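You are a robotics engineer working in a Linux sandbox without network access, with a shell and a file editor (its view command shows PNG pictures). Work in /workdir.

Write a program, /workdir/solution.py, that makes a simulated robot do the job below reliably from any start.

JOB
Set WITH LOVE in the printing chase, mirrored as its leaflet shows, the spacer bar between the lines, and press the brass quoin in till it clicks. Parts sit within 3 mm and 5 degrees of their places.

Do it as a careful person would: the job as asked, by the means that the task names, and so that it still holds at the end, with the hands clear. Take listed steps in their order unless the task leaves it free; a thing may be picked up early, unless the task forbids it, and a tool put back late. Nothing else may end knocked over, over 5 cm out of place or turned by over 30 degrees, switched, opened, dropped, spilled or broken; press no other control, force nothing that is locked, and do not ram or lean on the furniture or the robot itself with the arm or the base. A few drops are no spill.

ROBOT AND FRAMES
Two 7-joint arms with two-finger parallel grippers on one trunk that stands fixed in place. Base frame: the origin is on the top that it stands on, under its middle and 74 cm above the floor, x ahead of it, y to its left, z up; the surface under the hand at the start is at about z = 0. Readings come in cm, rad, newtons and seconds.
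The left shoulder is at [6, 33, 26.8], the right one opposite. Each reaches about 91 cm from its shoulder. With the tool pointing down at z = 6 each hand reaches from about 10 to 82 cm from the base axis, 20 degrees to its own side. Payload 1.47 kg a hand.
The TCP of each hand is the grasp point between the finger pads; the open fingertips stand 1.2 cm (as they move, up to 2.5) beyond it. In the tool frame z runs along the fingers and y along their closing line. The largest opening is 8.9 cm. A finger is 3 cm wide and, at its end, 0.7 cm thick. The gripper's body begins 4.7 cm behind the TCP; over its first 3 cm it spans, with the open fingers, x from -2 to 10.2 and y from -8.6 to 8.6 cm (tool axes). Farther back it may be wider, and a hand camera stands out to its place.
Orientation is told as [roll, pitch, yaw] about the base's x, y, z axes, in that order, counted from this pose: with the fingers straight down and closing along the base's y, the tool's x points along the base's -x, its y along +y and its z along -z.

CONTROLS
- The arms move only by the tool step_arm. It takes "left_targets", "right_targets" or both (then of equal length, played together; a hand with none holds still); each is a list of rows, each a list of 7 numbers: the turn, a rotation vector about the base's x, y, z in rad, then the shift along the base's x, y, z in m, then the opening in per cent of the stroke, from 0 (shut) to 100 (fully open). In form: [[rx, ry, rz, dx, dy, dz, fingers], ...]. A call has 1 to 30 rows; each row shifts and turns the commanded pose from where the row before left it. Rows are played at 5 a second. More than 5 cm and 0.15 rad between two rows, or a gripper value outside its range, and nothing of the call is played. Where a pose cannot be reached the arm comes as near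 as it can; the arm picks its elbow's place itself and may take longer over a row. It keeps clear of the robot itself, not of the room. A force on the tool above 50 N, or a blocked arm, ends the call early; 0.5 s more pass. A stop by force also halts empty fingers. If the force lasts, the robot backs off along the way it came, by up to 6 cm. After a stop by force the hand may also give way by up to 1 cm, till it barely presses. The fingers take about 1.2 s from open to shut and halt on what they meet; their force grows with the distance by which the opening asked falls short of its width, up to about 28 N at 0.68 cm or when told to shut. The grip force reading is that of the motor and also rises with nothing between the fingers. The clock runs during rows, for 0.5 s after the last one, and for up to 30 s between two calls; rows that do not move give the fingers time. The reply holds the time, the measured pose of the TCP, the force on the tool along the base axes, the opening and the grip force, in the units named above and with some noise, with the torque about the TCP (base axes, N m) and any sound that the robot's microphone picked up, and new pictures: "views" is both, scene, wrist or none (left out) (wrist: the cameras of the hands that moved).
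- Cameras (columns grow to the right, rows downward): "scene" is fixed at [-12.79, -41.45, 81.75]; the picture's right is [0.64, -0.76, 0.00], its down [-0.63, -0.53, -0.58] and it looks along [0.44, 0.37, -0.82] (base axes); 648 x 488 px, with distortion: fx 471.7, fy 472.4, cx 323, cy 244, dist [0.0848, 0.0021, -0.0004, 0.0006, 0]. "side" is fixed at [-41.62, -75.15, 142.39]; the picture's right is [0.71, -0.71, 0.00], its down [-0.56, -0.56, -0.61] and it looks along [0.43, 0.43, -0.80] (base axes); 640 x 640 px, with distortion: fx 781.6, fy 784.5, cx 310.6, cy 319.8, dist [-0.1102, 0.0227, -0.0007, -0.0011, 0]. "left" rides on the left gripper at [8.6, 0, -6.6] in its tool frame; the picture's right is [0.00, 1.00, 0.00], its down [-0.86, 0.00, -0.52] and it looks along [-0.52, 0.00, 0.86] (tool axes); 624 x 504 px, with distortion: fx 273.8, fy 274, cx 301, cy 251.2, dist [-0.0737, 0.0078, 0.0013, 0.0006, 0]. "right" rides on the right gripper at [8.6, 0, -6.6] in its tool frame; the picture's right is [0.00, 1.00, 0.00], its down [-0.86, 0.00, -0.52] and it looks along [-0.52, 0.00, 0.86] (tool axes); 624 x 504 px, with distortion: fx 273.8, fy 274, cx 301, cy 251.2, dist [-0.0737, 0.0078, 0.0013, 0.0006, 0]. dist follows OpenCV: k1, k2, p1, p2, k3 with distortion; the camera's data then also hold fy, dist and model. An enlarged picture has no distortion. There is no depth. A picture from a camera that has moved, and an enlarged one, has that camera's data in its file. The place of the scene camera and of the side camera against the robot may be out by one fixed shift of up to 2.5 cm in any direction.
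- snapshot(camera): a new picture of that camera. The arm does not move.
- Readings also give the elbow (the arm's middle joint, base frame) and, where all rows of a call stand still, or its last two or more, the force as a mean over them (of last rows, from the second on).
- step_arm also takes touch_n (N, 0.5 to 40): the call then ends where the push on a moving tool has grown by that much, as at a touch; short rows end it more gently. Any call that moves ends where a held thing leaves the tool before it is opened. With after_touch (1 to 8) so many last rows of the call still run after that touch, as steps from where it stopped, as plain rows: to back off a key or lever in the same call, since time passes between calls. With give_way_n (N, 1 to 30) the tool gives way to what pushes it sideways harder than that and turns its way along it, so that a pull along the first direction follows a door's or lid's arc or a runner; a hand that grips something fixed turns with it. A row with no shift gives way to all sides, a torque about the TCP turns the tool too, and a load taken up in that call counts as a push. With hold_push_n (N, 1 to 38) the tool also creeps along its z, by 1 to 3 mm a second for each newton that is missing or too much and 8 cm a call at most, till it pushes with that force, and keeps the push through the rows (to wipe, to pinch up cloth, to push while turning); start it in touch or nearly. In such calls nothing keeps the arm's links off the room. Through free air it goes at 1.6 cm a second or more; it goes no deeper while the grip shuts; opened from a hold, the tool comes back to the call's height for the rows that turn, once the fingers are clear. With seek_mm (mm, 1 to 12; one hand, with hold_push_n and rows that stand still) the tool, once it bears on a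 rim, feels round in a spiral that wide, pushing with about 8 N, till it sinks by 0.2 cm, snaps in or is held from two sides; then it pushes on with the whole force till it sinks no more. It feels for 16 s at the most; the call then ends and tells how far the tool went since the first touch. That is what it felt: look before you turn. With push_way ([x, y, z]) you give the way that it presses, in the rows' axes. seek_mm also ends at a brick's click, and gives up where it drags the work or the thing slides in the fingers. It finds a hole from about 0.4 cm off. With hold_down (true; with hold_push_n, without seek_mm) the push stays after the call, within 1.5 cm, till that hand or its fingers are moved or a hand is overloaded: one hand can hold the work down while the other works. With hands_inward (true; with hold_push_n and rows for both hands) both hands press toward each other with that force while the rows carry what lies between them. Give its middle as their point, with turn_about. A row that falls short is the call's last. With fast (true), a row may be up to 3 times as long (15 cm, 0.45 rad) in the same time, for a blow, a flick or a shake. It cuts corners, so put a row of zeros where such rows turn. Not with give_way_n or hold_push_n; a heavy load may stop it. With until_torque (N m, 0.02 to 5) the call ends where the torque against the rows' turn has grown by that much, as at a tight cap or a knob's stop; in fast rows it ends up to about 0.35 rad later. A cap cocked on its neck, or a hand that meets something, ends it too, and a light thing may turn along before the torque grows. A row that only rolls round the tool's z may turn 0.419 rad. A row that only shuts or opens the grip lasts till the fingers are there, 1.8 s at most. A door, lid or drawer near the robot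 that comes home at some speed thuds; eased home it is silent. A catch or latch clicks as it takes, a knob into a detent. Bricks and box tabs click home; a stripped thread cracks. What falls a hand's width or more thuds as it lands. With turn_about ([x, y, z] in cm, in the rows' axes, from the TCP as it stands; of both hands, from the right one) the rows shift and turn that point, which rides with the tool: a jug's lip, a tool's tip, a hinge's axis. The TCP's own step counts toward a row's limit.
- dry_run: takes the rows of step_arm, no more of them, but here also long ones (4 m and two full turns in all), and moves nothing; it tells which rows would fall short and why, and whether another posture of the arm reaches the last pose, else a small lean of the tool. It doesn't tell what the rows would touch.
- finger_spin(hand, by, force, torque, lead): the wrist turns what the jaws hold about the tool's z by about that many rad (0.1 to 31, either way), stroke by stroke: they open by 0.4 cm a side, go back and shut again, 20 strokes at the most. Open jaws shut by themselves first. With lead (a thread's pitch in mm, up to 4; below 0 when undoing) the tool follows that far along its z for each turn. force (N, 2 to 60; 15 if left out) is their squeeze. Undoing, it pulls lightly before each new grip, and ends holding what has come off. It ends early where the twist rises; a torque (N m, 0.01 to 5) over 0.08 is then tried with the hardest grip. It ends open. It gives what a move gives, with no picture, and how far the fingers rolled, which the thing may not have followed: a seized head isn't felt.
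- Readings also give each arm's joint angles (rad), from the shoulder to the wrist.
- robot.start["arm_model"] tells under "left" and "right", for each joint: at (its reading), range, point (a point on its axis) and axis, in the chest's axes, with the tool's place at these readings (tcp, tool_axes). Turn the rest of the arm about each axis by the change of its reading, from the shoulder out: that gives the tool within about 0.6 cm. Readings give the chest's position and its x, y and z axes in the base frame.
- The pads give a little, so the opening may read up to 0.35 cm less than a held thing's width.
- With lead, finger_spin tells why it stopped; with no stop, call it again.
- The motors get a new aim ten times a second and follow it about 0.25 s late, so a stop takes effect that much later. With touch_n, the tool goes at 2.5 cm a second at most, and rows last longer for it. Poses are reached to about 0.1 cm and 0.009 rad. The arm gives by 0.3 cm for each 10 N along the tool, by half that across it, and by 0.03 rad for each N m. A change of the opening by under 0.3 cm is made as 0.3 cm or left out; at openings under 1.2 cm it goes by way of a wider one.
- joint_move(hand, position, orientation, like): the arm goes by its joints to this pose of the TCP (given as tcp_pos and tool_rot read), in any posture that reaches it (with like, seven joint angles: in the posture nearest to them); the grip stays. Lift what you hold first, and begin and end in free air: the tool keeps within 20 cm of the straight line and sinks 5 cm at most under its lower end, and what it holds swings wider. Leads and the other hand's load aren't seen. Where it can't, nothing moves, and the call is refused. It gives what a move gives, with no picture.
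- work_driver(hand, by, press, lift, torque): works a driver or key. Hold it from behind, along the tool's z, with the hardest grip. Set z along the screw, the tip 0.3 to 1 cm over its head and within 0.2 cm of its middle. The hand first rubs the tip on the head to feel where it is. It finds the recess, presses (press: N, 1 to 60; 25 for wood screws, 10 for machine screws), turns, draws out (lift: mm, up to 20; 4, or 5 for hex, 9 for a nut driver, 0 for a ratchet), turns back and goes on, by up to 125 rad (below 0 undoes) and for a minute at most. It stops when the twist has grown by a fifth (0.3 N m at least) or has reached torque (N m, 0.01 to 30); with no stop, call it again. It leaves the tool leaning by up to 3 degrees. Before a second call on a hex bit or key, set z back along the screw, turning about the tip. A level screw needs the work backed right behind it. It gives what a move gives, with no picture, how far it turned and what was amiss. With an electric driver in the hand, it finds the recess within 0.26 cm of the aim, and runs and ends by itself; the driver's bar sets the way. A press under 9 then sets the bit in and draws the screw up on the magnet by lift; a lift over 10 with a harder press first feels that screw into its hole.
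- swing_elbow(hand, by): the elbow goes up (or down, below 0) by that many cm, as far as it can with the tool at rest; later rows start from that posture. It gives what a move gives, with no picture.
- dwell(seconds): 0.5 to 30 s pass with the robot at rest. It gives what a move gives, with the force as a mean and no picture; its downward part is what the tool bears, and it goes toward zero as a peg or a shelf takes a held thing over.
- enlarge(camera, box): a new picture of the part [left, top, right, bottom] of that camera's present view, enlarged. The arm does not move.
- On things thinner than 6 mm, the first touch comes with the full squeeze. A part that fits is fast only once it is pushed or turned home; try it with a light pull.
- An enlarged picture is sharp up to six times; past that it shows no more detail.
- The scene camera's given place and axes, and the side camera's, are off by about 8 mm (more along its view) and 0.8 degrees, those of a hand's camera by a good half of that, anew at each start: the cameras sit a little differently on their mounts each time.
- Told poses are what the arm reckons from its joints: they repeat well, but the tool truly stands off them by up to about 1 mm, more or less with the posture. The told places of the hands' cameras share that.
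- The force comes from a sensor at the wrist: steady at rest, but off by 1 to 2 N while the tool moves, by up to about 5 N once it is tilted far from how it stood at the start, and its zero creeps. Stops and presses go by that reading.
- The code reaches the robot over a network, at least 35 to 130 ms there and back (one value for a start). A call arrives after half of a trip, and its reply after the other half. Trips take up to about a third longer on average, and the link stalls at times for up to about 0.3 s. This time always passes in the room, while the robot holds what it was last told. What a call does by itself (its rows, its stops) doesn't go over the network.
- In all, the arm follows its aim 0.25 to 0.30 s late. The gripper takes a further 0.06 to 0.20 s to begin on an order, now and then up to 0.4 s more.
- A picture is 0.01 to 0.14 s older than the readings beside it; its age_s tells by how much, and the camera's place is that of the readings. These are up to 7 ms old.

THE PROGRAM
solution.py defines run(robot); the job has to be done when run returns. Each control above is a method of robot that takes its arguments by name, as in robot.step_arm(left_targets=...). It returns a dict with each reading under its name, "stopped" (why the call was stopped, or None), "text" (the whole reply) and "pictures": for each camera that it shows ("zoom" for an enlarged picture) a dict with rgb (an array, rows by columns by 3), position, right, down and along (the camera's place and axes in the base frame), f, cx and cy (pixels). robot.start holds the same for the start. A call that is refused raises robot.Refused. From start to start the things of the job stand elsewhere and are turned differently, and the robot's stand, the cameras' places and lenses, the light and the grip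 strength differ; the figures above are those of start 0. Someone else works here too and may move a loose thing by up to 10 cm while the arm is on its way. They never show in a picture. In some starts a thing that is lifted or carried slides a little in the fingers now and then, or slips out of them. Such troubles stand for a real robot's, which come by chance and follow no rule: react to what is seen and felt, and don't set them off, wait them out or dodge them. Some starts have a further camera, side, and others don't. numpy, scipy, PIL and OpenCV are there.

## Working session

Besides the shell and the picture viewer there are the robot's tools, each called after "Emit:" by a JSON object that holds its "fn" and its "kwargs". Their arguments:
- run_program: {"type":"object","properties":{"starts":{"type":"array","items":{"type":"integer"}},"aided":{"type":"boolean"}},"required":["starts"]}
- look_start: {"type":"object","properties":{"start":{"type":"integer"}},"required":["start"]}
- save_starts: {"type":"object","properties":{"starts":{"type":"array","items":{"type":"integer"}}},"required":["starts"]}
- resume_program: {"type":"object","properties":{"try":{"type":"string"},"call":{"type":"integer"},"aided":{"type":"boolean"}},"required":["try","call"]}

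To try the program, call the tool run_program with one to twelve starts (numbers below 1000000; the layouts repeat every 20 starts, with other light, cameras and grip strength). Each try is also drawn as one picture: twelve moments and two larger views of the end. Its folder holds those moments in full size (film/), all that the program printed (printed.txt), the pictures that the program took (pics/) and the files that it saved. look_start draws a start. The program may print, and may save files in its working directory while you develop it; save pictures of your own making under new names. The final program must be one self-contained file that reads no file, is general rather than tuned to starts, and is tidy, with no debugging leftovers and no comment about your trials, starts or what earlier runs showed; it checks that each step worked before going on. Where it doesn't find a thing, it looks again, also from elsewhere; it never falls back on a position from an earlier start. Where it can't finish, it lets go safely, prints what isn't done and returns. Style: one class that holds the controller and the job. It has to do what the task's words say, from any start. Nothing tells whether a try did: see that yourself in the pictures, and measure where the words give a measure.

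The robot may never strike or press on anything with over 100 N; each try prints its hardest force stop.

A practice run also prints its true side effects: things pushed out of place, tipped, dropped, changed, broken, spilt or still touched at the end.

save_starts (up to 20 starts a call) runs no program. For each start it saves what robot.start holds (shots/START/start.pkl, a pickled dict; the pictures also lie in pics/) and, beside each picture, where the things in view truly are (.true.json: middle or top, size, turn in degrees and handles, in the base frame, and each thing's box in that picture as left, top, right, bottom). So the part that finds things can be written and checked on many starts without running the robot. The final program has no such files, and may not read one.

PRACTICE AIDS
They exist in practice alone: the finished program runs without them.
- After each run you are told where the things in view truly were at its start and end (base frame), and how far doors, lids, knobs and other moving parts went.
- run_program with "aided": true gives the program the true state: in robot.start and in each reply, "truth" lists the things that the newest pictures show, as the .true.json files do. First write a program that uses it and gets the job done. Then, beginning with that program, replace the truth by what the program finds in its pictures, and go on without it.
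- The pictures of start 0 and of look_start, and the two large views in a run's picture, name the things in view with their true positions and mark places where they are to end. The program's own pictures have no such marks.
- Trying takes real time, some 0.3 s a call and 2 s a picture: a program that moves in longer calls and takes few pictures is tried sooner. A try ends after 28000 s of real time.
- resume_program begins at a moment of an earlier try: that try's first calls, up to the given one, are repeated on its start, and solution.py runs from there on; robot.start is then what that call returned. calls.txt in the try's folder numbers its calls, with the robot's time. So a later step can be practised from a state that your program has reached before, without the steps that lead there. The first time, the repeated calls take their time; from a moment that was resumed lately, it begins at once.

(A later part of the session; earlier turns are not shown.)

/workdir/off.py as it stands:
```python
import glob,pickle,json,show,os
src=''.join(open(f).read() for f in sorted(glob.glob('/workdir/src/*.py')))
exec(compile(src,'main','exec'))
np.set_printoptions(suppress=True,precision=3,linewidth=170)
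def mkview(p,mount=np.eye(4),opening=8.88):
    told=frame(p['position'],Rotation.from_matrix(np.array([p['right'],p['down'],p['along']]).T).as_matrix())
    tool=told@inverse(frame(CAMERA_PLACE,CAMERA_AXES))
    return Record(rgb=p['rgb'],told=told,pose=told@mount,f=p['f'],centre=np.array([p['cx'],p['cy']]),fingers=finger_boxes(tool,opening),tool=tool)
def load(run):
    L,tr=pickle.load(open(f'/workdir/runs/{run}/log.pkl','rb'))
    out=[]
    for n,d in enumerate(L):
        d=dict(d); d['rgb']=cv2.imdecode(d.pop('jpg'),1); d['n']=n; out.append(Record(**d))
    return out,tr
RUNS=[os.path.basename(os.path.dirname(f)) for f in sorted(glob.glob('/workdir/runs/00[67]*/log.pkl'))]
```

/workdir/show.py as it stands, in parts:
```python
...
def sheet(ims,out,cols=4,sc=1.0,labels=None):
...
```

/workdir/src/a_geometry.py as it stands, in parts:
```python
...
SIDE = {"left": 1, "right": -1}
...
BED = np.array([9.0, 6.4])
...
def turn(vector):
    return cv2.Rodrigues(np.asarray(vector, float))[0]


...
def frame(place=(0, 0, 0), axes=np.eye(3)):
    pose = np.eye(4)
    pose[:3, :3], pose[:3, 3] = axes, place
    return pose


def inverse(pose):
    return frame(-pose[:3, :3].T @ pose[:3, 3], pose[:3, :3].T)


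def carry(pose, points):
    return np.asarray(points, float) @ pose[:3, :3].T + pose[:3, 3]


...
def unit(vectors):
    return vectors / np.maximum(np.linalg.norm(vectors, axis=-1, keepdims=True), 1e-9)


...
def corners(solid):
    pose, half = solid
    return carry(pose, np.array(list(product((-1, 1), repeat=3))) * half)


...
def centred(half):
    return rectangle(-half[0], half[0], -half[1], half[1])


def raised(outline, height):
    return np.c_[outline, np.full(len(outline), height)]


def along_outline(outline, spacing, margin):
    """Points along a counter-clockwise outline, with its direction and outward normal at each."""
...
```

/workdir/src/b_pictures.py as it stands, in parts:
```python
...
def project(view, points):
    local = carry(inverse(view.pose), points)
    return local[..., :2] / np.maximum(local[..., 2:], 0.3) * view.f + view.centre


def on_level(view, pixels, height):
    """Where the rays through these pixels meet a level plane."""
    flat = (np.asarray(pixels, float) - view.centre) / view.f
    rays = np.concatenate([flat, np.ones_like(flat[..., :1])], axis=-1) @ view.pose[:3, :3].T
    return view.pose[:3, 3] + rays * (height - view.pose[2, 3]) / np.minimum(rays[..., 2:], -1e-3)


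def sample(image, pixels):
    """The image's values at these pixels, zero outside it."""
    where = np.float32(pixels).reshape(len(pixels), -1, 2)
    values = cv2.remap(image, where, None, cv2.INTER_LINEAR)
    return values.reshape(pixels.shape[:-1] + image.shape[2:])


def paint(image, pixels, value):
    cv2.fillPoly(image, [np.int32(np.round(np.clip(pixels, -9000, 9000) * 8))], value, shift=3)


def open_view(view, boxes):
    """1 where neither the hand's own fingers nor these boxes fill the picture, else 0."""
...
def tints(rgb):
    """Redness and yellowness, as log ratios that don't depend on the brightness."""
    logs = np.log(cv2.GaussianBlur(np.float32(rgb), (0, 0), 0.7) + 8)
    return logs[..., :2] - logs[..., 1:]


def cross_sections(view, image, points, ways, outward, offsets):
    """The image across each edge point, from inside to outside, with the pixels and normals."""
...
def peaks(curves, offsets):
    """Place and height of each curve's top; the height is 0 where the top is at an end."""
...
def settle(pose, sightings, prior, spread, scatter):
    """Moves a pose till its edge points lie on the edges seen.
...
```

View /workdir/v/s.png

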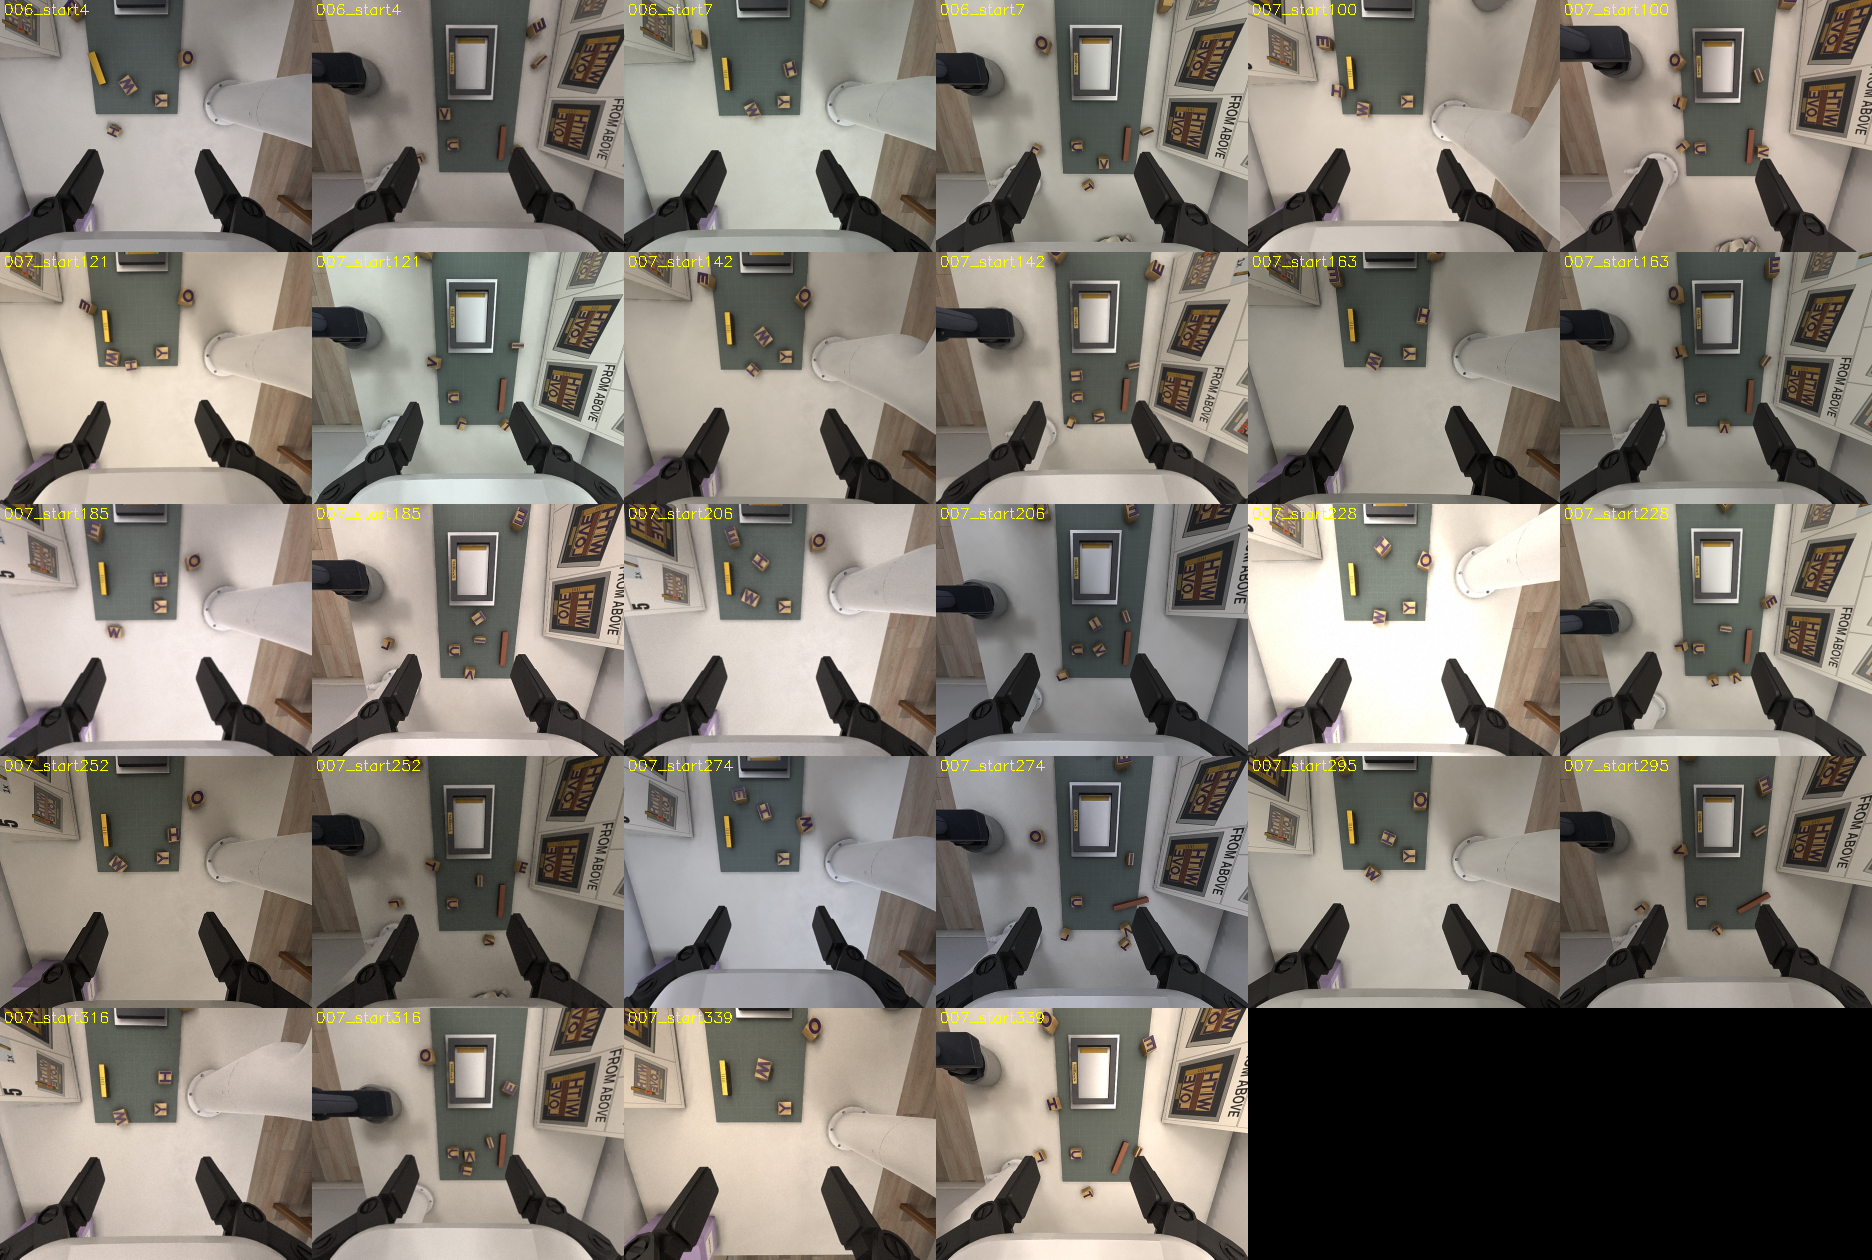

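```bash
cd /workdir && cat > t3.py <<'E'
exec(open('off.py').read())
def key(n): return n.split()[1].upper() if 'wooden' in n else ('spacer' if 'spacer' in n else 'quoin')
pts={k:[] for k in ('mat','table','top','side','purple','spacer','brass')}
W=640
canvas=np.full((900,900,3),255,np.uint8)
col=dict(mat=(0,160,0),table=(150,150,150),top=(255,170,60),side=(150,90,0),purple=(130,0,200),spacer=(200,0,0),brass=(200,200,0))
for r in RUNS:
    L,tr=load(r)
    ch=tr['iron printing chase']['centre']; chase=frame([ch[0],ch[1],0],turn(-np.pi/2*Z))
    white={}
    for hand in SIDE:
        v=[v for v in L if v.by[0]=='run' and v.point is None and v.hand==hand][0]
        g=np.stack(np.meshgrid(np.arange(-30,30,.5),np.arange(-9,13,.5),[.6]),-1).reshape(-1,3)
        g=g[(np.abs(g[:,:2])>BED+1).any(1)]
        px=project(v,carry(chase,g)); ok=sample(open_view(v,[]),px)>.99
        white[hand]=np.median(sample(np.float32(v.rgb),px)[ok],0)
    print(r,white)
    for v in L:
        if not hasattr(v,'truth') or v.truth['tilt']>0: continue
        t=v.truth; k=key(t['name']); pose=frame(t['centre'],turn(np.radians(t['yaw'])*Z)); half=np.array(t['size'])/2
        rgb=np.float32(v.rgb)*90/white[v.hand]; T=tints(rgb); free=open_view(v,[])>0
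        def msk(P):
            m=np.zeros(rgb.shape[:2],np.uint8); paint(m,cv2.convexHull(np.float32(project(v,carry(pose,P))))[:,0],1); return m
        allm=msk(corners((np.eye(4),half))); top=msk(raised(centred(half),half[2]-.1))
        e=lambda m:(cv2.erode(m,np.ones((15,15)))>0)&free
        out=(cv2.dilate(allm,np.ones((41,41)))>0)&(cv2.dilate(allm,np.ones((21,21)))==0)&free
        def add(n,m):
            a=T[m]
            if len(a): pts[n].append(a[np.random.randint(len(a),size=40)])
        add('mat' if t['foot_top_z'][0]>.3 else 'table',out)
        if k=='spacer': add('spacer',e(allm))
        elif k=='quoin': add('brass',e(allm))
        else:
            add('side',e(allm*(1-top))); 
            add('top',e(np.uint8(top*(T[...,1]>0.15)))); add('purple',e(np.uint8(top*(T[...,1]<0.15))))
P=lambda a:(int(300+a[0]*400),int(650-a[1]*400))
for g in np.arange(-.8,1.7,.2):
    cv2.line(canvas,P((g,-1)),P((g,2)),(220,220,220)); cv2.line(canvas,P((-1,g)),P((2,g)),(220,220,220))
    cv2.putText(canvas,'%.1f'%g,(P((g,0))[0]-10,890),0,.4,0); cv2.putText(canvas,'%.1f'%g,(0,P((0,g))[1]),0,.4,0)
for k,a in pts.items():
    a=np.vstack(a); print(k,np.percentile(a,[1,10,50,90,99],axis=0).T)
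    for p in a: cv2.circle(canvas,P(p),1,col[k],-1)
cv2.imwrite('v/s.png',canvas[...,::-1])
E
python3 t3.py
```

```text
006_start4 {'left': array([83.   , 88.544, 84.922], dtype=float32), 'right': array([65.92 , 69.535, 65.934], dtype=float32)}
006_start7 {'left': array([85.78 , 95.562, 87.754], dtype=float32), 'right': array([77.891, 84.   , 77.469], dtype=float32)}
007_start100 {'left': array([81.43 , 84.825, 77.188], dtype=float32), 'right': array([87.352, 88.902, 81.53 ], dtype=float32)}
007_start121 {'left': array([97.055, 98.422, 86.69 ], dtype=float32), 'right': array([83.188, 94.531, 88.995], dtype=float32)}
007_start142 {'left': array([74.812, 77.969, 70.777], dtype=float32), 'right': array([82.693, 86.515, 78.556], dtype=float32)}
007_start163 {'left': array([73.665, 78.436, 70.858], dtype=float32), 'right': array([64.509, 70.232, 64.841], dtype=float32)}
007_start185 {'left': array([103.07 , 105.701, 100.861], dtype=float32), 'right': array([92.48 , 93.701, 88.062], dtype=float32)}
007_start206 {'left': array([84.738, 88.614, 83.75 ], dtype=float32), 'right': array([58.711, 64.   , 63.941], dtype=float32)}
007_start228 {'left': array([130.68 , 135.565, 123.944], dtype=float32), 'right': array([89.968, 96.066, 87.559], dtype=float32)}
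007_start252 {'left': array([66.   , 66.801, 57.969], dtype=float32), 'right': array([56.969, 59.075, 53.029], dtype=float32)}
007_start274 {'left': array([82.392, 89.703, 91.083], dtype=float32), 'right': array([63.   , 69.689, 70.311], dtype=float32)}
007_start295 {'left': array([84.25 , 89.498, 80.312], dtype=float32), 'right': array([64.948, 68.021, 61.79 ], dtype=float32)}
007_start316 {'left': array([93.042, 94.151, 85.549], dtype=float32), 'right': array([83.875, 85.688, 77.67 ], dtype=float32)}
007_start339 {'left': array([98.75 , 99.483, 87.871], dtype=float32), 'right': array([109.625, 110.785,  99.38 ], dtype=float32)}
mat [[-0.031 -0.016  0.004  0.047  0.106]
 [-0.03  -0.017  0.     0.021  0.046]]
table [[ 0.015  0.087  0.101  0.116  0.131]
 [-0.025 -0.014  0.004  0.021  0.033]]
top [[0.131 0.21  0.234 0.273 0.299]
 [0.209 0.235 0.28  0.341 0.374]]
side [[0.175 0.208 0.236 0.266 0.288]
 [0.183 0.235 0.288 0.34  0.382]]
purple [[ 0.162  0.186  0.243  0.319  0.371]
 [-0.639 -0.564 -0.443 -0.327 -0.283]]
spacer [[0.346 0.417 0.458 0.503 0.539]
 [0.106 0.127 0.159 0.206 0.283]]
brass [[0.034 0.139 0.243 0.311 0.347]
 [0.357 0.476 0.799 0.997 1.241]]
```

View /workdir/v/s.png

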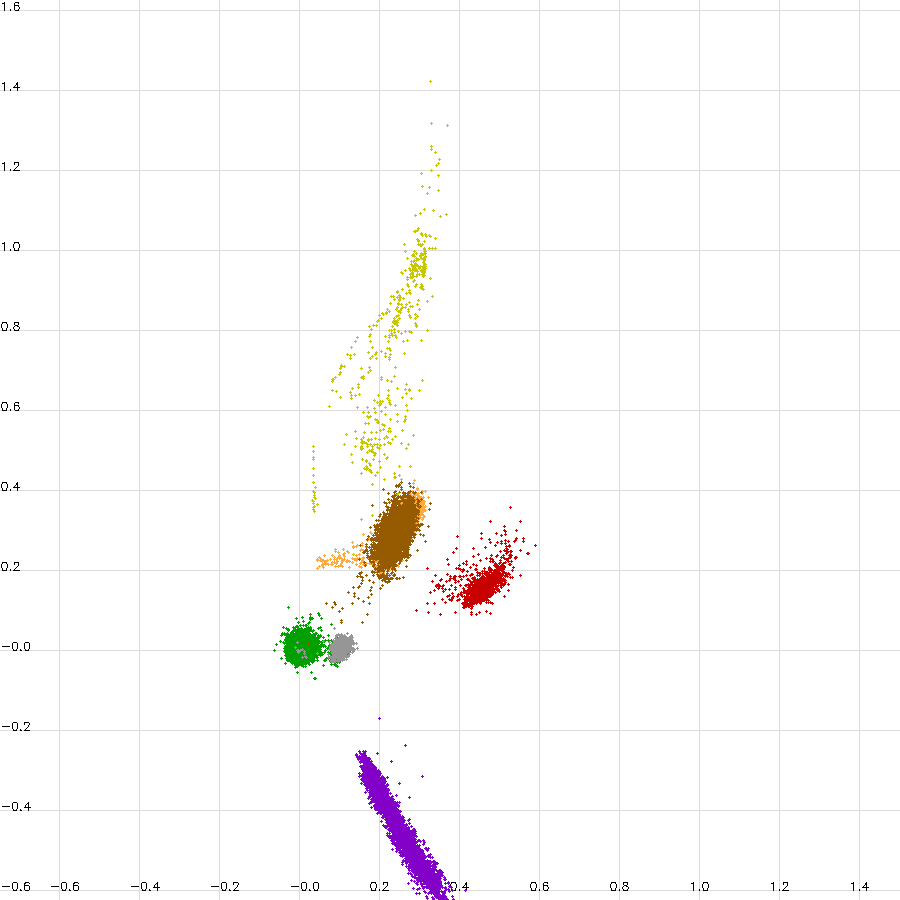

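```bash
cd /workdir && cat > src/c_parts.py <<'E'


# ---------------------------------------------------------------- the parts

WOOD, INK, BROWN, BRASS = 1, 2, 3, 4
# Redness and yellowness against the board's green; material 0 is the background.
TINTS = np.array([(0.0, 0.0, 0), (0.1, 0.0, 0), (0.24, 0.27, WOOD), (0.05, 0.24, WOOD), (0.2, -0.3, INK),
                  (0.45, 0.16, BROWN), (0.2, 0.65, BRASS)], np.float32)
RELIEF = 0.2
GRIP_LINES = np.arange(-2, 3) * 0.42


def arc(half_width, half_height, y, start, end):
    angles = np.radians(np.linspace(start, end, abs(end - start) // 15 + 1))
    return list(zip(half_width * np.cos(angles), y + half_height * np.sin(angles)))


def mirrored(half):
    return half + [(-x, y) for x, y in half[::-1] if x > 1e-6]


def make_shape(size, material, outline=None):
    """A block; a letter has its glyph raised on top of it."""
    half = np.array(size) / 2
    shape = Record(half=half, low=-half, high=half, material=material, outline=None, anchor=np.zeros(3))
    if outline:
        shape.outline, shape.high = np.array(outline), half - RELIEF * Z
        shape.stencil = np.zeros((250, 250), np.uint8)
        paint(shape.stencil, (shape.outline + 2.5) * 50 - 0.5, 1)
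        shape.anchor = np.r_[(np.argwhere(shape.stencil).mean(0)[::-1] + 0.5) / 50 - 2.5, half[2] - RELIEF / 2]
    return shape


def make_letter(width, outline):
    return make_shape((width, 3.2, 2.3), WOOD, outline)


SHAPES = {
    "W": make_letter(4.0, mirrored([(0, 0.37), (0.5, -1.46), (1.08, -1.46), (1.86, 1.46), (1.29, 1.46),
                                    (0.78, -0.42), (0.29, 1.46)])),
    "I": make_letter(1.4, mirrored([(0.275, -1.46), (0.275, 1.46)])),
    "T": make_letter(2.65, mirrored([(0.275, -1.46), (0.275, 0.91), (1.19, 0.91), (1.19, 1.46)])),
    "H": make_letter(2.75, mirrored([(0.69, -0.275), (0.69, -1.46), (1.24, -1.46), (1.24, 1.46), (0.69, 1.46),
                                     (0.69, 0.275)])),
    "L": make_letter(2.3, [(-1.02, -1.46), (1.02, -1.46), (1.02, 1.46), (0.47, 1.46), (0.47, -0.91), (-1.02, -0.91)]),
    "O": make_letter(3.05, arc(1.39, 1.46, 0, 0, 360) + arc(0.84, 0.91, 0, 360, 0)),
    "V": make_letter(2.95, mirrored([(0.3, -1.46), (1.34, 1.46), (0.76, 1.46), (0, -0.68)])),
    "E": make_letter(2.5, [(-1.11, -1.46), (1.11, -1.46), (1.11, 1.46), (-1.11, 1.46), (-1.11, 0.91), (0.56, 0.91),
                           (0.56, 0.275), (-0.8, 0.275), (-0.8, -0.275), (0.56, -0.275), (0.56, -0.91), (-1.11, -0.91)]),
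    "U": make_letter(2.85, mirrored(arc(1.29, 1.21, -0.25, -90, 0) + [(1.29, 1.46), (0.74, 1.46)]
                                    + arc(0.74, 0.66, -0.25, 0, -90))),
    "Y": make_letter(3.2, mirrored([(0.275, -1.46), (0.275, -0.09), (1.48, 1.46), (0.79, 1.46), (0, 0.44)])),
    "spacer": make_shape((10.8, 1.6, 1.4), BROWN),
    "quoin": make_shape((1.4, 7.9, 2.0), BRASS),
}
RESTS = [turn(np.pi / 2 * np.array(axis)) for axis in ((0, 0, 0), X, -X, Y, -Y, 2 * Y)]


def solid(part, margin=0.0):
    return part.pose, SHAPES[part.name].half + margin


def materials(rgb, white):
    tint = tints(np.float32(rgb) * np.float32(90 / white))
    nearest = np.argmin([cv2.magnitude(tint[..., 0] - red, tint[..., 1] - yellow) for red, yellow, _ in TINTS], axis=0)
    return np.uint8(TINTS[:, 2])[nearest]


def as_shown(shape, labels):
    """Dull or glaring brass has the colour of wood, and deep wood that of brass."""
    return labels if shape.material == BROWN else np.where((labels == WOOD) | (labels == BRASS), shape.material, labels)


def appearance(shape, poses, eye, rays):
    """The material that each ray meets first, for each of these poses of a part."""
    axes = np.float32(poses[:, :3, :3].swapaxes(1, 2))
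    origins = axes @ np.float32(eye - poses[:, :3, 3])[..., None]
    steps = axes @ np.float32(rays.T) + np.float32(1e-7)
    one, other = ((np.float32(limit)[:, None] - origins) / steps for limit in (shape.low, shape.high))
    enter = np.minimum(one, other).max(1)
    enter[enter > np.maximum(one, other).min(1)] = np.inf
    shown = np.uint8(np.isfinite(enter)) * np.uint8(shape.material)
    if shape.outline is not None:
        for height in np.float32(shape.half[2] - RELIEF * np.array([0.0, 0.45, 0.9])):
            length = (height - origins[:, 2]) / steps[:, 2]
            cells = np.clip((origins[:, :2] + length[:, None] * steps[:, :2] + 2.5) * 50, 0, 249).astype(np.int16)
            shown[(shape.stencil[cells[:, 1], cells[:, 0]] > 0) & (length < enter)] = INK
    return shown


def patch(view, free, point, radius, step):
    """Rays step apart through a disc round a point, with the material seen; -1 where it is hidden."""
    eye = view.pose[:3, 3]
    across = unit(np.cross(point - eye, view.pose[:3, 1]))
    ticks = np.arange(-radius, radius + step / 2, step)
    grid = np.array(np.meshgrid(ticks, ticks)).reshape(2, -1).T
    targets = point + grid[np.hypot(*grid.T) <= radius] @ [across, unit(np.cross(point - eye, across))]
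    columns, rows = np.round(project(view, targets)).astype(int).T
    inside = (rows >= 0) & (rows < free.shape[0]) & (columns >= 0) & (columns < free.shape[1])
    rows, columns = rows * inside, columns * inside
    return unit(targets - eye), np.where(inside & (free[rows, columns] > 0), np.int8(view.labels[rows, columns]), -1)


def gain(shown, seen):
    """How much of the picture a part explains, less what it gets wrong; the glyph counts double."""
    worth = np.where(shown == seen, 1, -1) * np.where((shown == INK) | (seen == INK), 2, 1)
    return (worth * ((shown > 0) & (seen >= 0))).sum(-1)


def judge(view, free, name, pose):
    """How well a part at this pose explains the picture; areas are in square cm."""
    shape, step = SHAPES[name], 0.06
    rays, seen = patch(view, free, pose[:3, 3], np.linalg.norm(shape.half) + 0.3, step)
    shown, seen = appearance(shape, pose[None], view.pose[:3, 3], rays)[0], as_shown(shape, seen)
    shows = (shown > 0) & (seen >= 0)
    inked, right = shows & ((shown == INK) | (seen == INK)), shows & (shown == seen)
    return Record(name=name, pose=pose, gain=gain(shown, seen) * step ** 2, share=shows.sum() / max((shown > 0).sum(), 1),
                  match=right.sum() / max(shows.sum(), 1), ink=inked.sum() * step ** 2,
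                  ink_match=(inked & right).sum() / max(inked.sum(), 1))


def part_edges(shape, eye):
    """The edges that show from a point in the part's frame: 0 outline, 1 crease, 2 glyph."""
    edges = []
    for axis, signs in product(range(3), product((-1, 1), repeat=2)):
        way, others = np.eye(3)[axis], [k for k in range(3) if k != axis]
        normals = np.eye(3)[others] * np.array(signs)[:, None]
        corner = np.where(normals.sum(0) > 0, shape.high, shape.low) * (1 - way)
        facing = normals @ unit(eye - corner)
        if facing.max() > 0 and not 0 < facing.min() < 0.2:
            spots = np.arange(shape.low[axis] + 0.25, shape.high[axis] - 0.2, 0.15)
            edges += [(*corner + spot * way - 0.015 * normals.sum(0), *way, *normals.sum(0), facing.min() > 0)
                      for spot in spots]
    if shape.outline is not None and unit(eye - shape.half * Z)[2] > 0.2:
        flat, ways, outward = along_outline(shape.outline, 0.12, 0.1)
        heights = shape.half[2] - RELIEF * (((eye[:2] - flat) * outward[:, :2]).sum(1) > 0)
        edges += list(np.c_[flat, heights, ways, outward, np.full(len(flat), 2)])
    edges = np.array(edges)
    return edges[:, :3], edges[:, 3:6], edges[:, 6:9], edges[:, 9].astype(int)


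def sight_part(view, free, shape, pose, reach):
    """Looks for a part's edges within reach of where this pose has them."""
    eye, axes = view.pose[:3, 3], pose[:3, :3].T
    points, ways, outward, kinds = part_edges(shape, carry(inverse(pose), eye))
    world = carry(pose, points)
    flank = unit(np.cross(ways @ axes, world - eye))
    flank *= np.where((flank * (outward @ axes)).sum(1) < 0, -1, 1)[:, None]
    scale = view.f / np.linalg.norm(eye - pose[:3, 3])
    lag = int(np.clip(0.06 * scale, 2, 5))
    offsets = np.arange(-round(max(reach * scale, 2)) - lag, round(max(reach * scale, 2)) + lag + 1.0)
    labels = as_shown(shape, view.labels)
    stuff = np.float32(np.dstack([(labels == shape.material) | (labels == INK), labels == INK, free]))
    cuts, pixels, normals = cross_sections(view, stuff, world, ways @ axes, flank, offsets)
    colours = cross_sections(view, np.float32(view.rgb), world, ways @ axes, flank, offsets)[0]
    steep = np.linalg.norm(gaussian_filter1d(colours, 1.0, axis=1, order=1, mode="nearest"), axis=2)[:, lag:-lag]
    inside, outside = cuts[:, :-2 * lag], cuts[:, 2 * lag:]
    plain = (1 - inside[..., 1]) * (1 - outside[..., 1])
    gates = [inside[..., 0] * (1 - outside[..., 0]) * plain, inside[..., 0] * outside[..., 0] * plain,
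             inside[..., 1] * (1 - outside[..., 1])]
    curves = steep * np.choose(kinds[:, None], gates) * (np.minimum(inside, outside)[..., 2] > 0.99)
    found, strength = peaks(np.sqrt(curves) * (1 - 0.3 * (offsets[lag:-lag] / offsets[-lag - 1]) ** 2), offsets[lag:-lag])
    good = strength > np.where(kinds == 1, 2.0, 1.4)
    return view, points[good], (pixels + found[:, None] * normals)[good], normals[good]


def fit_part(views, frees, name, pose, spread, reaches=(0.5, 0.35, 0.25, 0.15, 0.08)):
    prior = pose
    for reach in reaches:
        sightings = [sight_part(view, free, SHAPES[name], pose, reach) for view, free in zip(views, frees)]
        if sum(len(sighting[1]) for sighting in sightings) < 12:
            break
        pose = settle(pose, sightings, prior, spread, reach / 2.5)[0]
    return pose


def guesses(view, free, name, pixel, by_glyph, ground):
    """Likely poses, with their gains, for a part whose middle or glyph shows at this pixel."""
    shape, eye = SHAPES[name], view.pose[:3, 3]
    tilts = [np.eye(3)] + [turn(0.35 * turn(angle * Z) @ X) for angle in np.radians(np.arange(0, 360, 60)) if by_glyph]
    rests = [tilt @ RESTS[0] for tilt in tilts] + RESTS[1:]
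    if shape.outline is None:
        rests = [RESTS[0], RESTS[1 if name == "spacer" else 3]]
    yaws = np.arange(0, 360, 15) if shape.outline is not None else np.arange(0, 180, 4)
    axes = np.array([turn(yaw * Z) @ rest for rest in rests for yaw in np.radians(yaws)])
    anchors = axes @ (shape.anchor * by_glyph)
    heights = ground + np.abs(axes[:, 2]) @ shape.half + anchors[:, 2]
    poses = np.tile(np.eye(4), (len(axes), 1, 1))
    poses[:, :3, :3], poses[:, :3, 3] = axes, on_level(view, pixel, heights[:, None]) - anchors
    rays, seen = patch(view, free, on_level(view, pixel, ground + 1.5), max(3.4, shape.half.max() + 0.6), 0.22)
    gains = gain(appearance(shape, poses, eye, rays), as_shown(shape, seen)).reshape(len(rests), -1)
    best = gains.argmax(1) + np.arange(len(rests)) * len(yaws)
    return [(gains.flat[k], name, poses[k]) for k in best]
E
cat > t4.py <<'E'
exec(open('off.py').read())
import time,sys
def key(n): return n.split()[1].upper() if 'wooden' in n else ('spacer' if 'spacer' in n else 'quoin')
def prep(r):
    L,tr=load(r)
    ch=tr['iron printing chase']['centre']; chase=frame([ch[0],ch[1],0],turn(-np.pi/2*Z))
    white={}
    for hand in SIDE:
        v=[v for v in L if v.by[0]=='run' and v.point is None and v.hand==hand][0]
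        g=np.stack(np.meshgrid(np.arange(-30,30,.5),np.arange(-9,13,.5),[.6]),-1).reshape(-1,3)
        g=g[(np.abs(g[:,:2])>BED+1).any(1)]
        px=project(v,carry(chase,g)); ok=sample(open_view(v,[]),px)>.99
        white[hand]=np.median(sample(np.float32(v.rgb),px)[ok],0)
    for v in L: v.white=white[v.hand]
    return L,tr,chase
def draw(v,name,pose,im=None,c=(0,255,0)):
    im=v.rgb.copy() if im is None else im
    pts,_,_,k=part_edges(SHAPES[name],carry(inverse(pose),v.pose[:3,3]))
    for p in project(v,carry(pose,pts)): cv2.circle(im,tuple(np.int32(np.round(p))),1,c,-1)
    return im
def blobs(mask,least):
    n,lab,st,cen=cv2.connectedComponentsWithStats(np.uint8(mask))
    return [(st[k,4],cen[k],lab==k) for k in range(1,n) if st[k,4]>least]
if __name__=='__main__':
  ims=[];lab=[]
  for r in RUNS[int(sys.argv[1]):int(sys.argv[2])]:
    L,tr,chase=prep(r)
    for v in L:
        if not hasattr(v,'truth'): continue
        t0=time.time()
        t=v.truth; k=key(t['name']); v.labels=materials(v.rgb,v.white); free=open_view(v,[])
        c=project(v,np.array(t['centre'])); sc=v.f/np.linalg.norm(v.pose[:3,3]-t['centre'])
        B=blobs(cv2.morphologyEx(np.uint8(v.labels>0),cv2.MORPH_CLOSE,np.ones((5,5))),sc*sc)
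        if not B: print('none',r,k); continue
        _,cen,m=min(B,key=lambda b:np.linalg.norm(b[1]-c))
        G=[]
        if len(k)==1:
            I=blobs(m&(v.labels==INK),.6*sc*sc)
            pix=min(I,key=lambda b:np.linalg.norm(b[1]-c))[1] if I else cen
            for n in 'WITHLOVEUY': G+=guesses(v,free,n,pix,bool(I),.3)
        else: G=guesses(v,free,k,cen,False,.6)
        G.sort(key=lambda g:-g[0]); t1=time.time()
        R=[judge(v,free,n,fit_part([v],[free],n,p,np.array([1,1,.5,.3,.3,.3]))) for g,n,p in G[:6]]
        R.sort(key=lambda j:-j.gain); j=R[0]
        other=[x for x in R if x.name!=j.name]
        yaw=np.degrees(np.arctan2(j.pose[1,0],j.pose[0,0])); dy=(yaw-t['yaw']+90)%180-90
        print(r[4:],k,j.name,'' if k==j.name else '<<<<','d',np.round(j.pose[:3,3]-t['centre'],2),'dyaw %.1f tilt %.0f/%d share %.2f match %.2f ink %.1f %.2f gain %.1f next %s  t %.2f %.2f'%(dy,np.degrees(np.arccos(j.pose[2,2])),t['tilt'],j.share,j.match,j.ink,j.ink_match,j.gain,'%s %.1f'%(other[0].name,other[0].gain) if other else '',t1-t0,time.time()-t1))
        ims.append(draw(v,j.name,j.pose)[60:-60,100:-100]); lab.append(k+' '+j.name)
  show.sheet(ims[:42],'v/s.png',7,0.65,lab)
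E
python3 t4.py 0 2
```

```text
start4 I I  d [-0.15  0.11  0.11] dyaw -0.6 tilt 1/0 share 1.00 match 0.92 ink 1.7 0.93 gain 7.8 next   t 1.62 0.41
start4 O O  d [-0.17 -0.11  0.27] dyaw -0.5 tilt 13/13 share 1.00 match 0.93 ink 3.9 0.92 gain 14.7 next   t 0.54 0.55
start4 V V  d [-0.09 -0.05  0.13] dyaw 0.2 tilt 0/0 share 1.00 match 0.96 ink 3.4 0.91 gain 13.7 next   t 0.53 0.50
start4 E E  d [-0.16  0.05  0.11] dyaw 0.5 tilt 11/11 share 1.00 match 0.93 ink 4.1 0.92 gain 12.7 next   t 0.56 0.60
start4 quoin quoin  d [-0.05  0.27 -0.37] dyaw -59.3 tilt 91/90 share 0.99 match 0.98 ink 0.0 0.00 gain 18.2 next   t 0.10 0.24
start4 W W  d [-0.15 -0.08 -0.02] dyaw 0.6 tilt 1/0 share 1.00 match 0.94 ink 6.6 0.91 gain 18.3 next   t 0.67 0.58
start4 H H  d [-0.18 -0.04  0.05] dyaw 0.4 tilt 1/0 share 1.00 match 0.93 ink 4.4 0.90 gain 13.2 next   t 0.56 0.67
start4 O O  d [-0.12 -0.16  0.17] dyaw -0.3 tilt 13/13 share 1.00 match 0.94 ink 4.2 0.91 gain 14.8 next   t 0.70 0.70
start4 quoin quoin  d [ 0.03 -0.18 -0.29] dyaw 8.2 tilt 93/90 share 1.00 match 0.98 ink 0.0 0.00 gain 18.1 next   t 0.08 0.22
start4 Y Y  d [-0.21 -0.1  -0.1 ] dyaw 0.3 tilt 1/0 share 1.00 match 0.97 ink 2.9 0.95 gain 13.0 next   t 0.59 0.63
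start4 I I  d [ 0.06 -0.03  0.14] dyaw -0.5 tilt 0/0 share 1.00 match 0.92 ink 1.6 0.88 gain 6.7 next   t 0.66 0.52
start4 T I <<<< d [-0.84  0.92 -0.05] dyaw -32.0 tilt 180/12 share 0.09 match 0.01 ink 0.0 0.00 gain -0.7 next   t 0.38 0.10
start4 V V  d [ 0.06 -0.07  0.02] dyaw -0.3 tilt 1/0 share 1.00 match 0.96 ink 3.6 0.91 gain 13.2 next   t 0.56 0.51
start4 spacer spacer  d [ 0.15 -0.1  -0.03] dyaw -0.2 tilt 1/0 share 1.00 match 0.97 ink 0.0 0.00 gain 19.7 next   t 0.07 0.20
start4 U U  d [ 0.07 -0.08  0.03] dyaw 0.3 tilt 1/0 share 1.00 match 0.97 ink 3.9 0.95 gain 14.3 next   t 0.58 0.55
start4 T T  d [ 0.08 -0.05  0.07] dyaw -0.0 tilt 12/12 share 1.00 match 0.96 ink 2.6 0.92 gain 13.1 next L 5.3  t 0.54 0.57
start4 L L  d [-0.   -0.03  0.07] dyaw -0.1 tilt 1/0 share 1.00 match 0.94 ink 2.7 0.89 gain 10.4 next   t 0.58 0.54
start4 spacer spacer  d [0.06 0.03 0.  ] dyaw 0.0 tilt 0/0 share 1.00 match 0.97 ink 0.0 0.00 gain 20.2 next   t 0.08 0.22
start4 U U  d [ 0.01 -0.   -0.03] dyaw -0.2 tilt 1/0 share 1.00 match 0.95 ink 4.1 0.90 gain 12.9 next   t 0.59 0.57
start7 H H  d [0.03 0.09 0.2 ] dyaw -0.2 tilt 0/0 share 1.00 match 0.94 ink 4.0 0.90 gain 12.5 next   t 0.54 0.55
start7 O O  d [0.1  0.07 0.14] dyaw 0.4 tilt 0/0 share 1.00 match 0.93 ink 4.4 0.91 gain 13.7 next   t 0.57 0.67
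start7 E E  d [-0.01  0.18  0.12] dyaw -18.8 tilt 90/90 share 1.00 match 0.96 ink 0.1 0.85 gain 10.3 next L 10.1  t 0.33 0.53
start7 W W  d [ 0.09  0.17 -0.01] dyaw -0.3 tilt 1/0 share 1.00 match 0.94 ink 6.4 0.92 gain 18.4 next   t 0.53 0.55
start7 H H  d [ 0.09  0.09 -0.12] dyaw -0.2 tilt 1/0 share 1.00 match 0.95 ink 4.5 0.92 gain 13.5 next   t 0.57 0.60
start7 E E  d [0.07 0.2  0.03] dyaw 35.5 tilt 90/90 share 1.00 match 0.96 ink 0.1 0.78 gain 10.4 next T 10.2  t 0.36 0.59
start7 quoin quoin  d [ 0.25  0.12 -0.17] dyaw 0.2 tilt 2/0 share 1.00 match 0.96 ink 0.0 0.00 gain 15.3 next   t 0.06 0.22
start7 Y Y  d [0.07 0.16 0.06] dyaw 0.2 tilt 1/0 share 1.00 match 0.97 ink 3.0 0.93 gain 13.0 next   t 0.72 0.62
start7 I I  d [ 0.01 -0.04  0.13] dyaw -0.1 tilt 0/0 share 1.00 match 0.93 ink 1.7 0.92 gain 7.9 next   t 0.73 0.61
start7 L L  d [0.58 0.74 0.76] dyaw -1.4 tilt 16/0 share 0.61 match 0.73 ink 1.0 0.89 gain 3.4 next I 1.6  t 0.74 0.61
start7 O O  d [ 0.06 -0.07  0.11] dyaw 0.0 tilt 0/0 share 1.00 match 0.93 ink 4.2 0.91 gain 14.2 next   t 0.68 0.66
start7 spacer spacer  d [ 0.11 -0.13 -0.1 ] dyaw -0.3 tilt 1/0 share 1.00 match 0.96 ink 0.0 0.00 gain 19.3 next   t 0.08 0.26
start7 U U  d [ 0.02 -0.03  0.14] dyaw 0.1 tilt 1/0 share 1.00 match 0.96 ink 3.9 0.94 gain 14.1 next   t 0.66 0.56
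start7 I I  d [-0.25 -0.19  0.54] dyaw 0.3 tilt 1/0 share 1.00 match 0.91 ink 1.5 0.92 gain 5.9 next   t 0.49 0.38
start7 T T  d [-0.04 -0.12 -0.03] dyaw -0.1 tilt 1/0 share 1.00 match 0.94 ink 3.0 0.91 gain 11.7 next   t 0.49 0.41
start7 L L  d [-0.02 -0.01  0.13] dyaw 0.4 tilt 0/0 share 1.00 match 0.95 ink 2.6 0.92 gain 11.2 next   t 0.55 0.47
start7 V V  d [ 0.02 -0.02  0.01] dyaw 0.2 tilt 1/0 share 1.00 match 0.96 ink 3.6 0.90 gain 12.7 next   t 0.63 0.58
start7 spacer spacer  d [ 0.07  0.02 -0.09] dyaw 0.1 tilt 0/0 share 1.00 match 0.97 ink 0.0 0.00 gain 20.2 next   t 0.10 0.21
start7 U U  d [-0.02 -0.02 -0.02] dyaw -0.3 tilt 1/0 share 1.00 match 0.95 ink 4.1 0.90 gain 13.0 next   t 0.55 0.57
```

View /workdir/v/s.png

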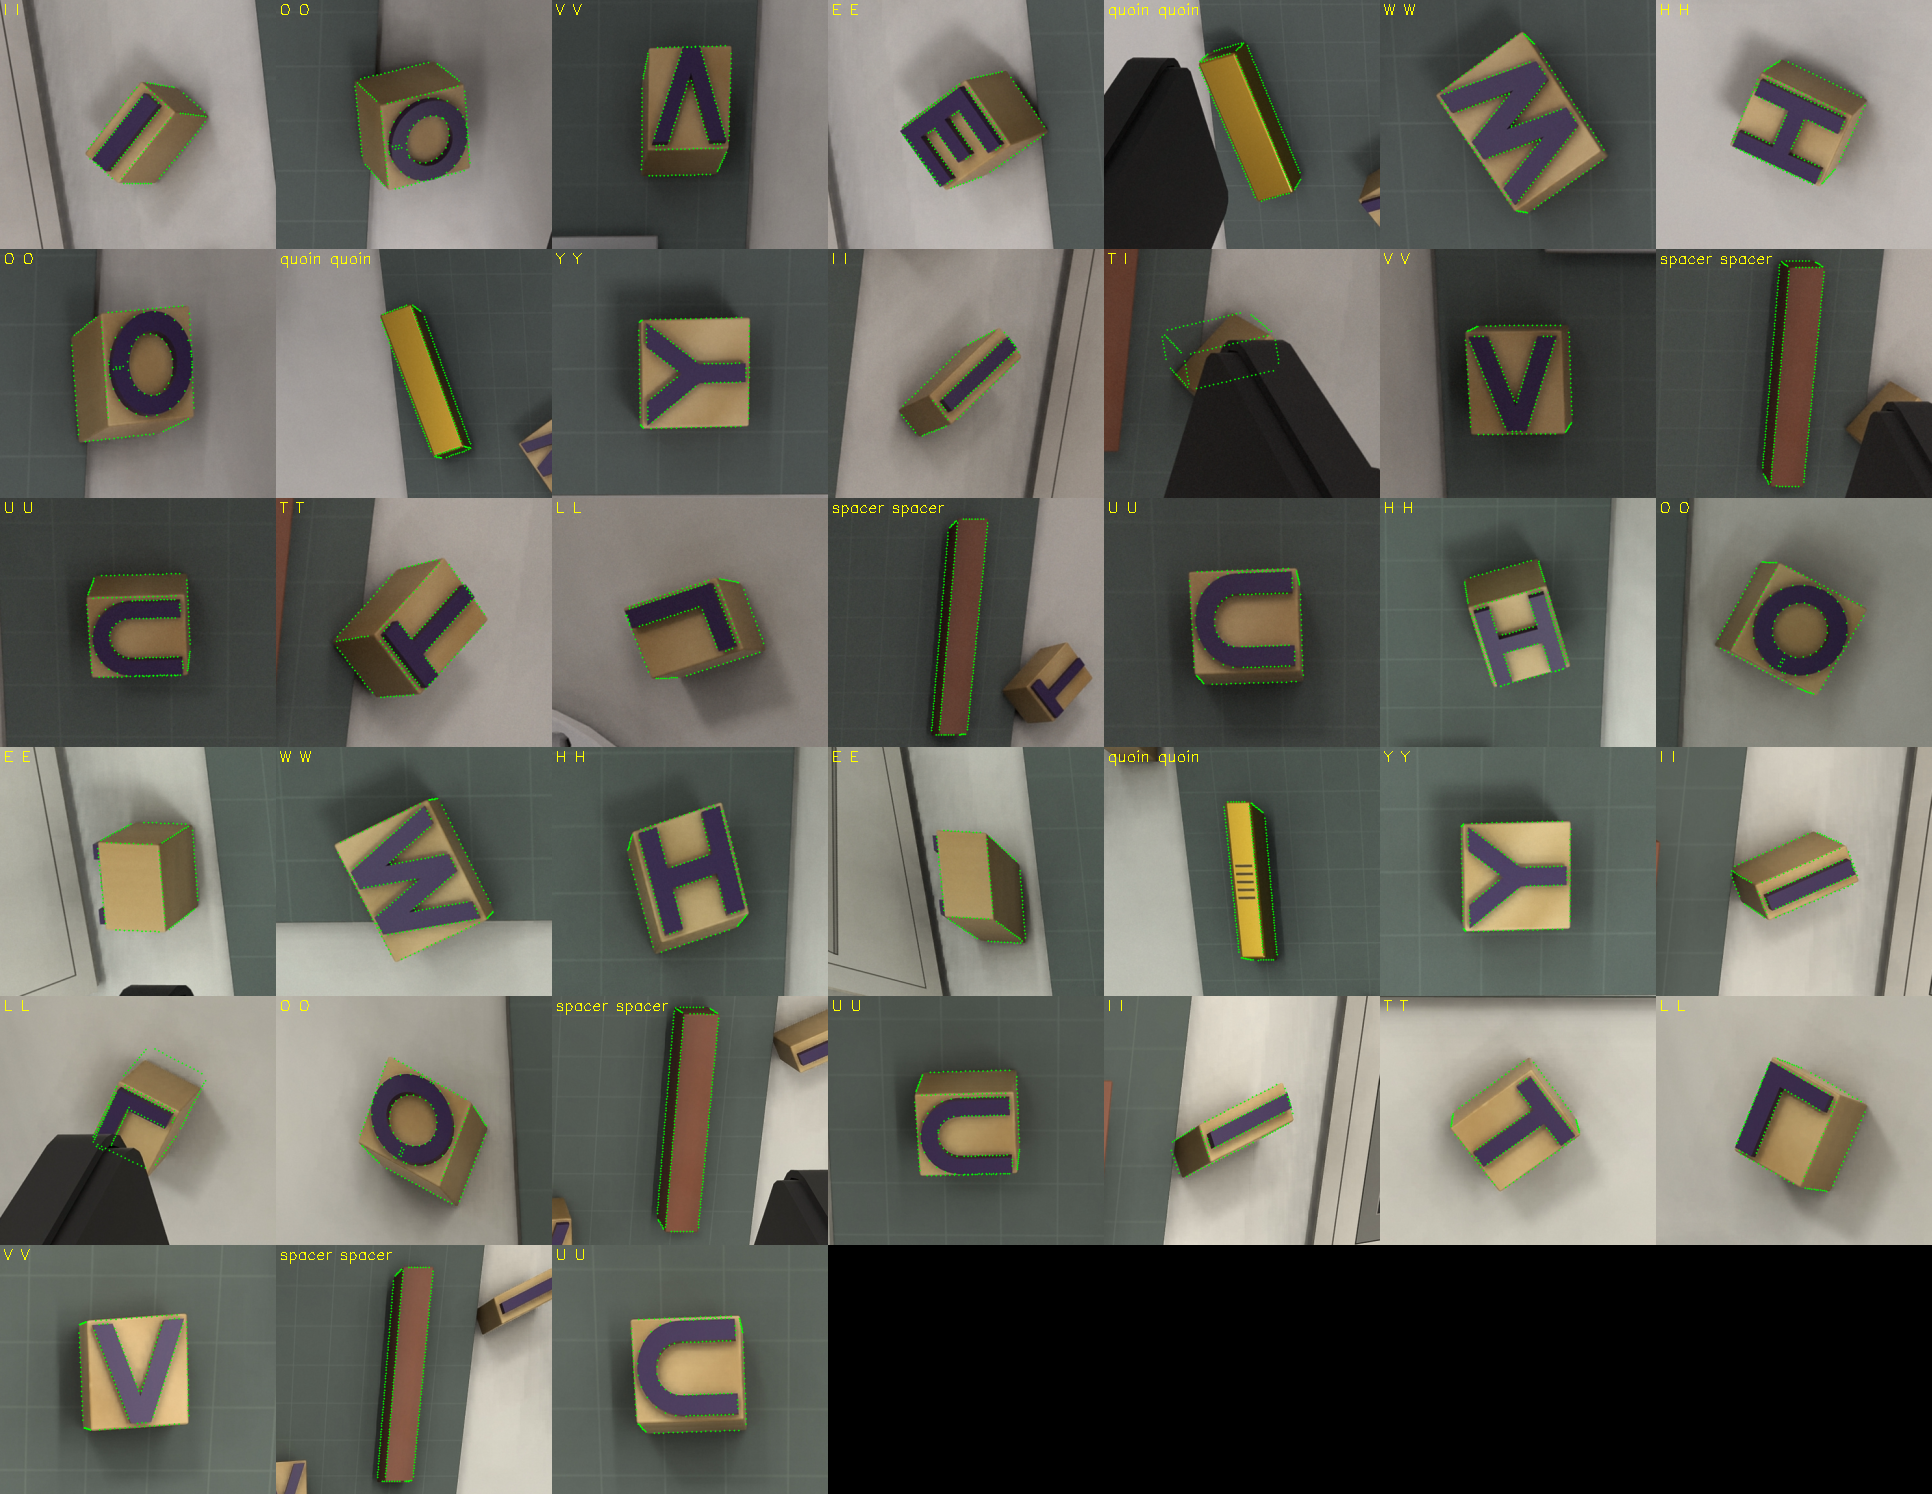

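```bash
cd /workdir && export OMP_NUM_THREADS=1 OPENBLAS_NUM_THREADS=1; (python3 t4.py 2 8 > /tmp/a.txt &  python3 t4.py 8 14 > /tmp/b.txt; wait); cat /tmp/a.txt /tmp/b.txt > /tmp/c.txt; python3 - <<'E'
import re,numpy as np
D=[]
for l in open('/tmp/c.txt'):
    if l.startswith('none'): print(l,end=''); continue
    d=np.array(re.search(r'\[(.*)\]',l).group(1).split(),float)
    m=re.search(r'dyaw (\S+) tilt (\d+)/(\d+) share (\S+) match (\S+) ink (\S+) (\S+)',l); a=list(map(float,m.groups()))
    bad='<<' in l or np.abs(d).max()>.35 or abs(a[0])>2 or abs(a[1]-a[2])>3 or a[4]<.89
    if bad: print(l[:150].rstrip())
    else: D.append([*d,*a])
D=np.array(D); print(len(D),D.mean(0).round(2),D.std(0).round(2))
E
```

```text
start121 E L <<<< d [0.29 0.1  0.36] dyaw 88.0 tilt 15/16 share 0.62 match 0.79 ink 2.3 0.66 gain 4.5 next T 3.4  t 0.56 0.60
start163 L V <<<< d [0.29 0.24 0.62] dyaw -28.6 tilt 82/0 share 0.73 match 0.84 ink 0.7 0.00 gain 4.6 next I 4.6  t 0.60 0.58
start274 spacer spacer  d [ 0.07  0.03 -0.13] dyaw -0.1 tilt 82/0 share 1.00 match 0.98 ink 0.0 0.00 gain 16.9 next   t 0.11 0.21
221 [ 0.03 -0.01  0.    0.01  3.57  2.73  1.    0.95  3.03  0.77] [0.09 0.09 0.11 0.34 5.88 6.23 0.03 0.01 1.71 0.33]
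```

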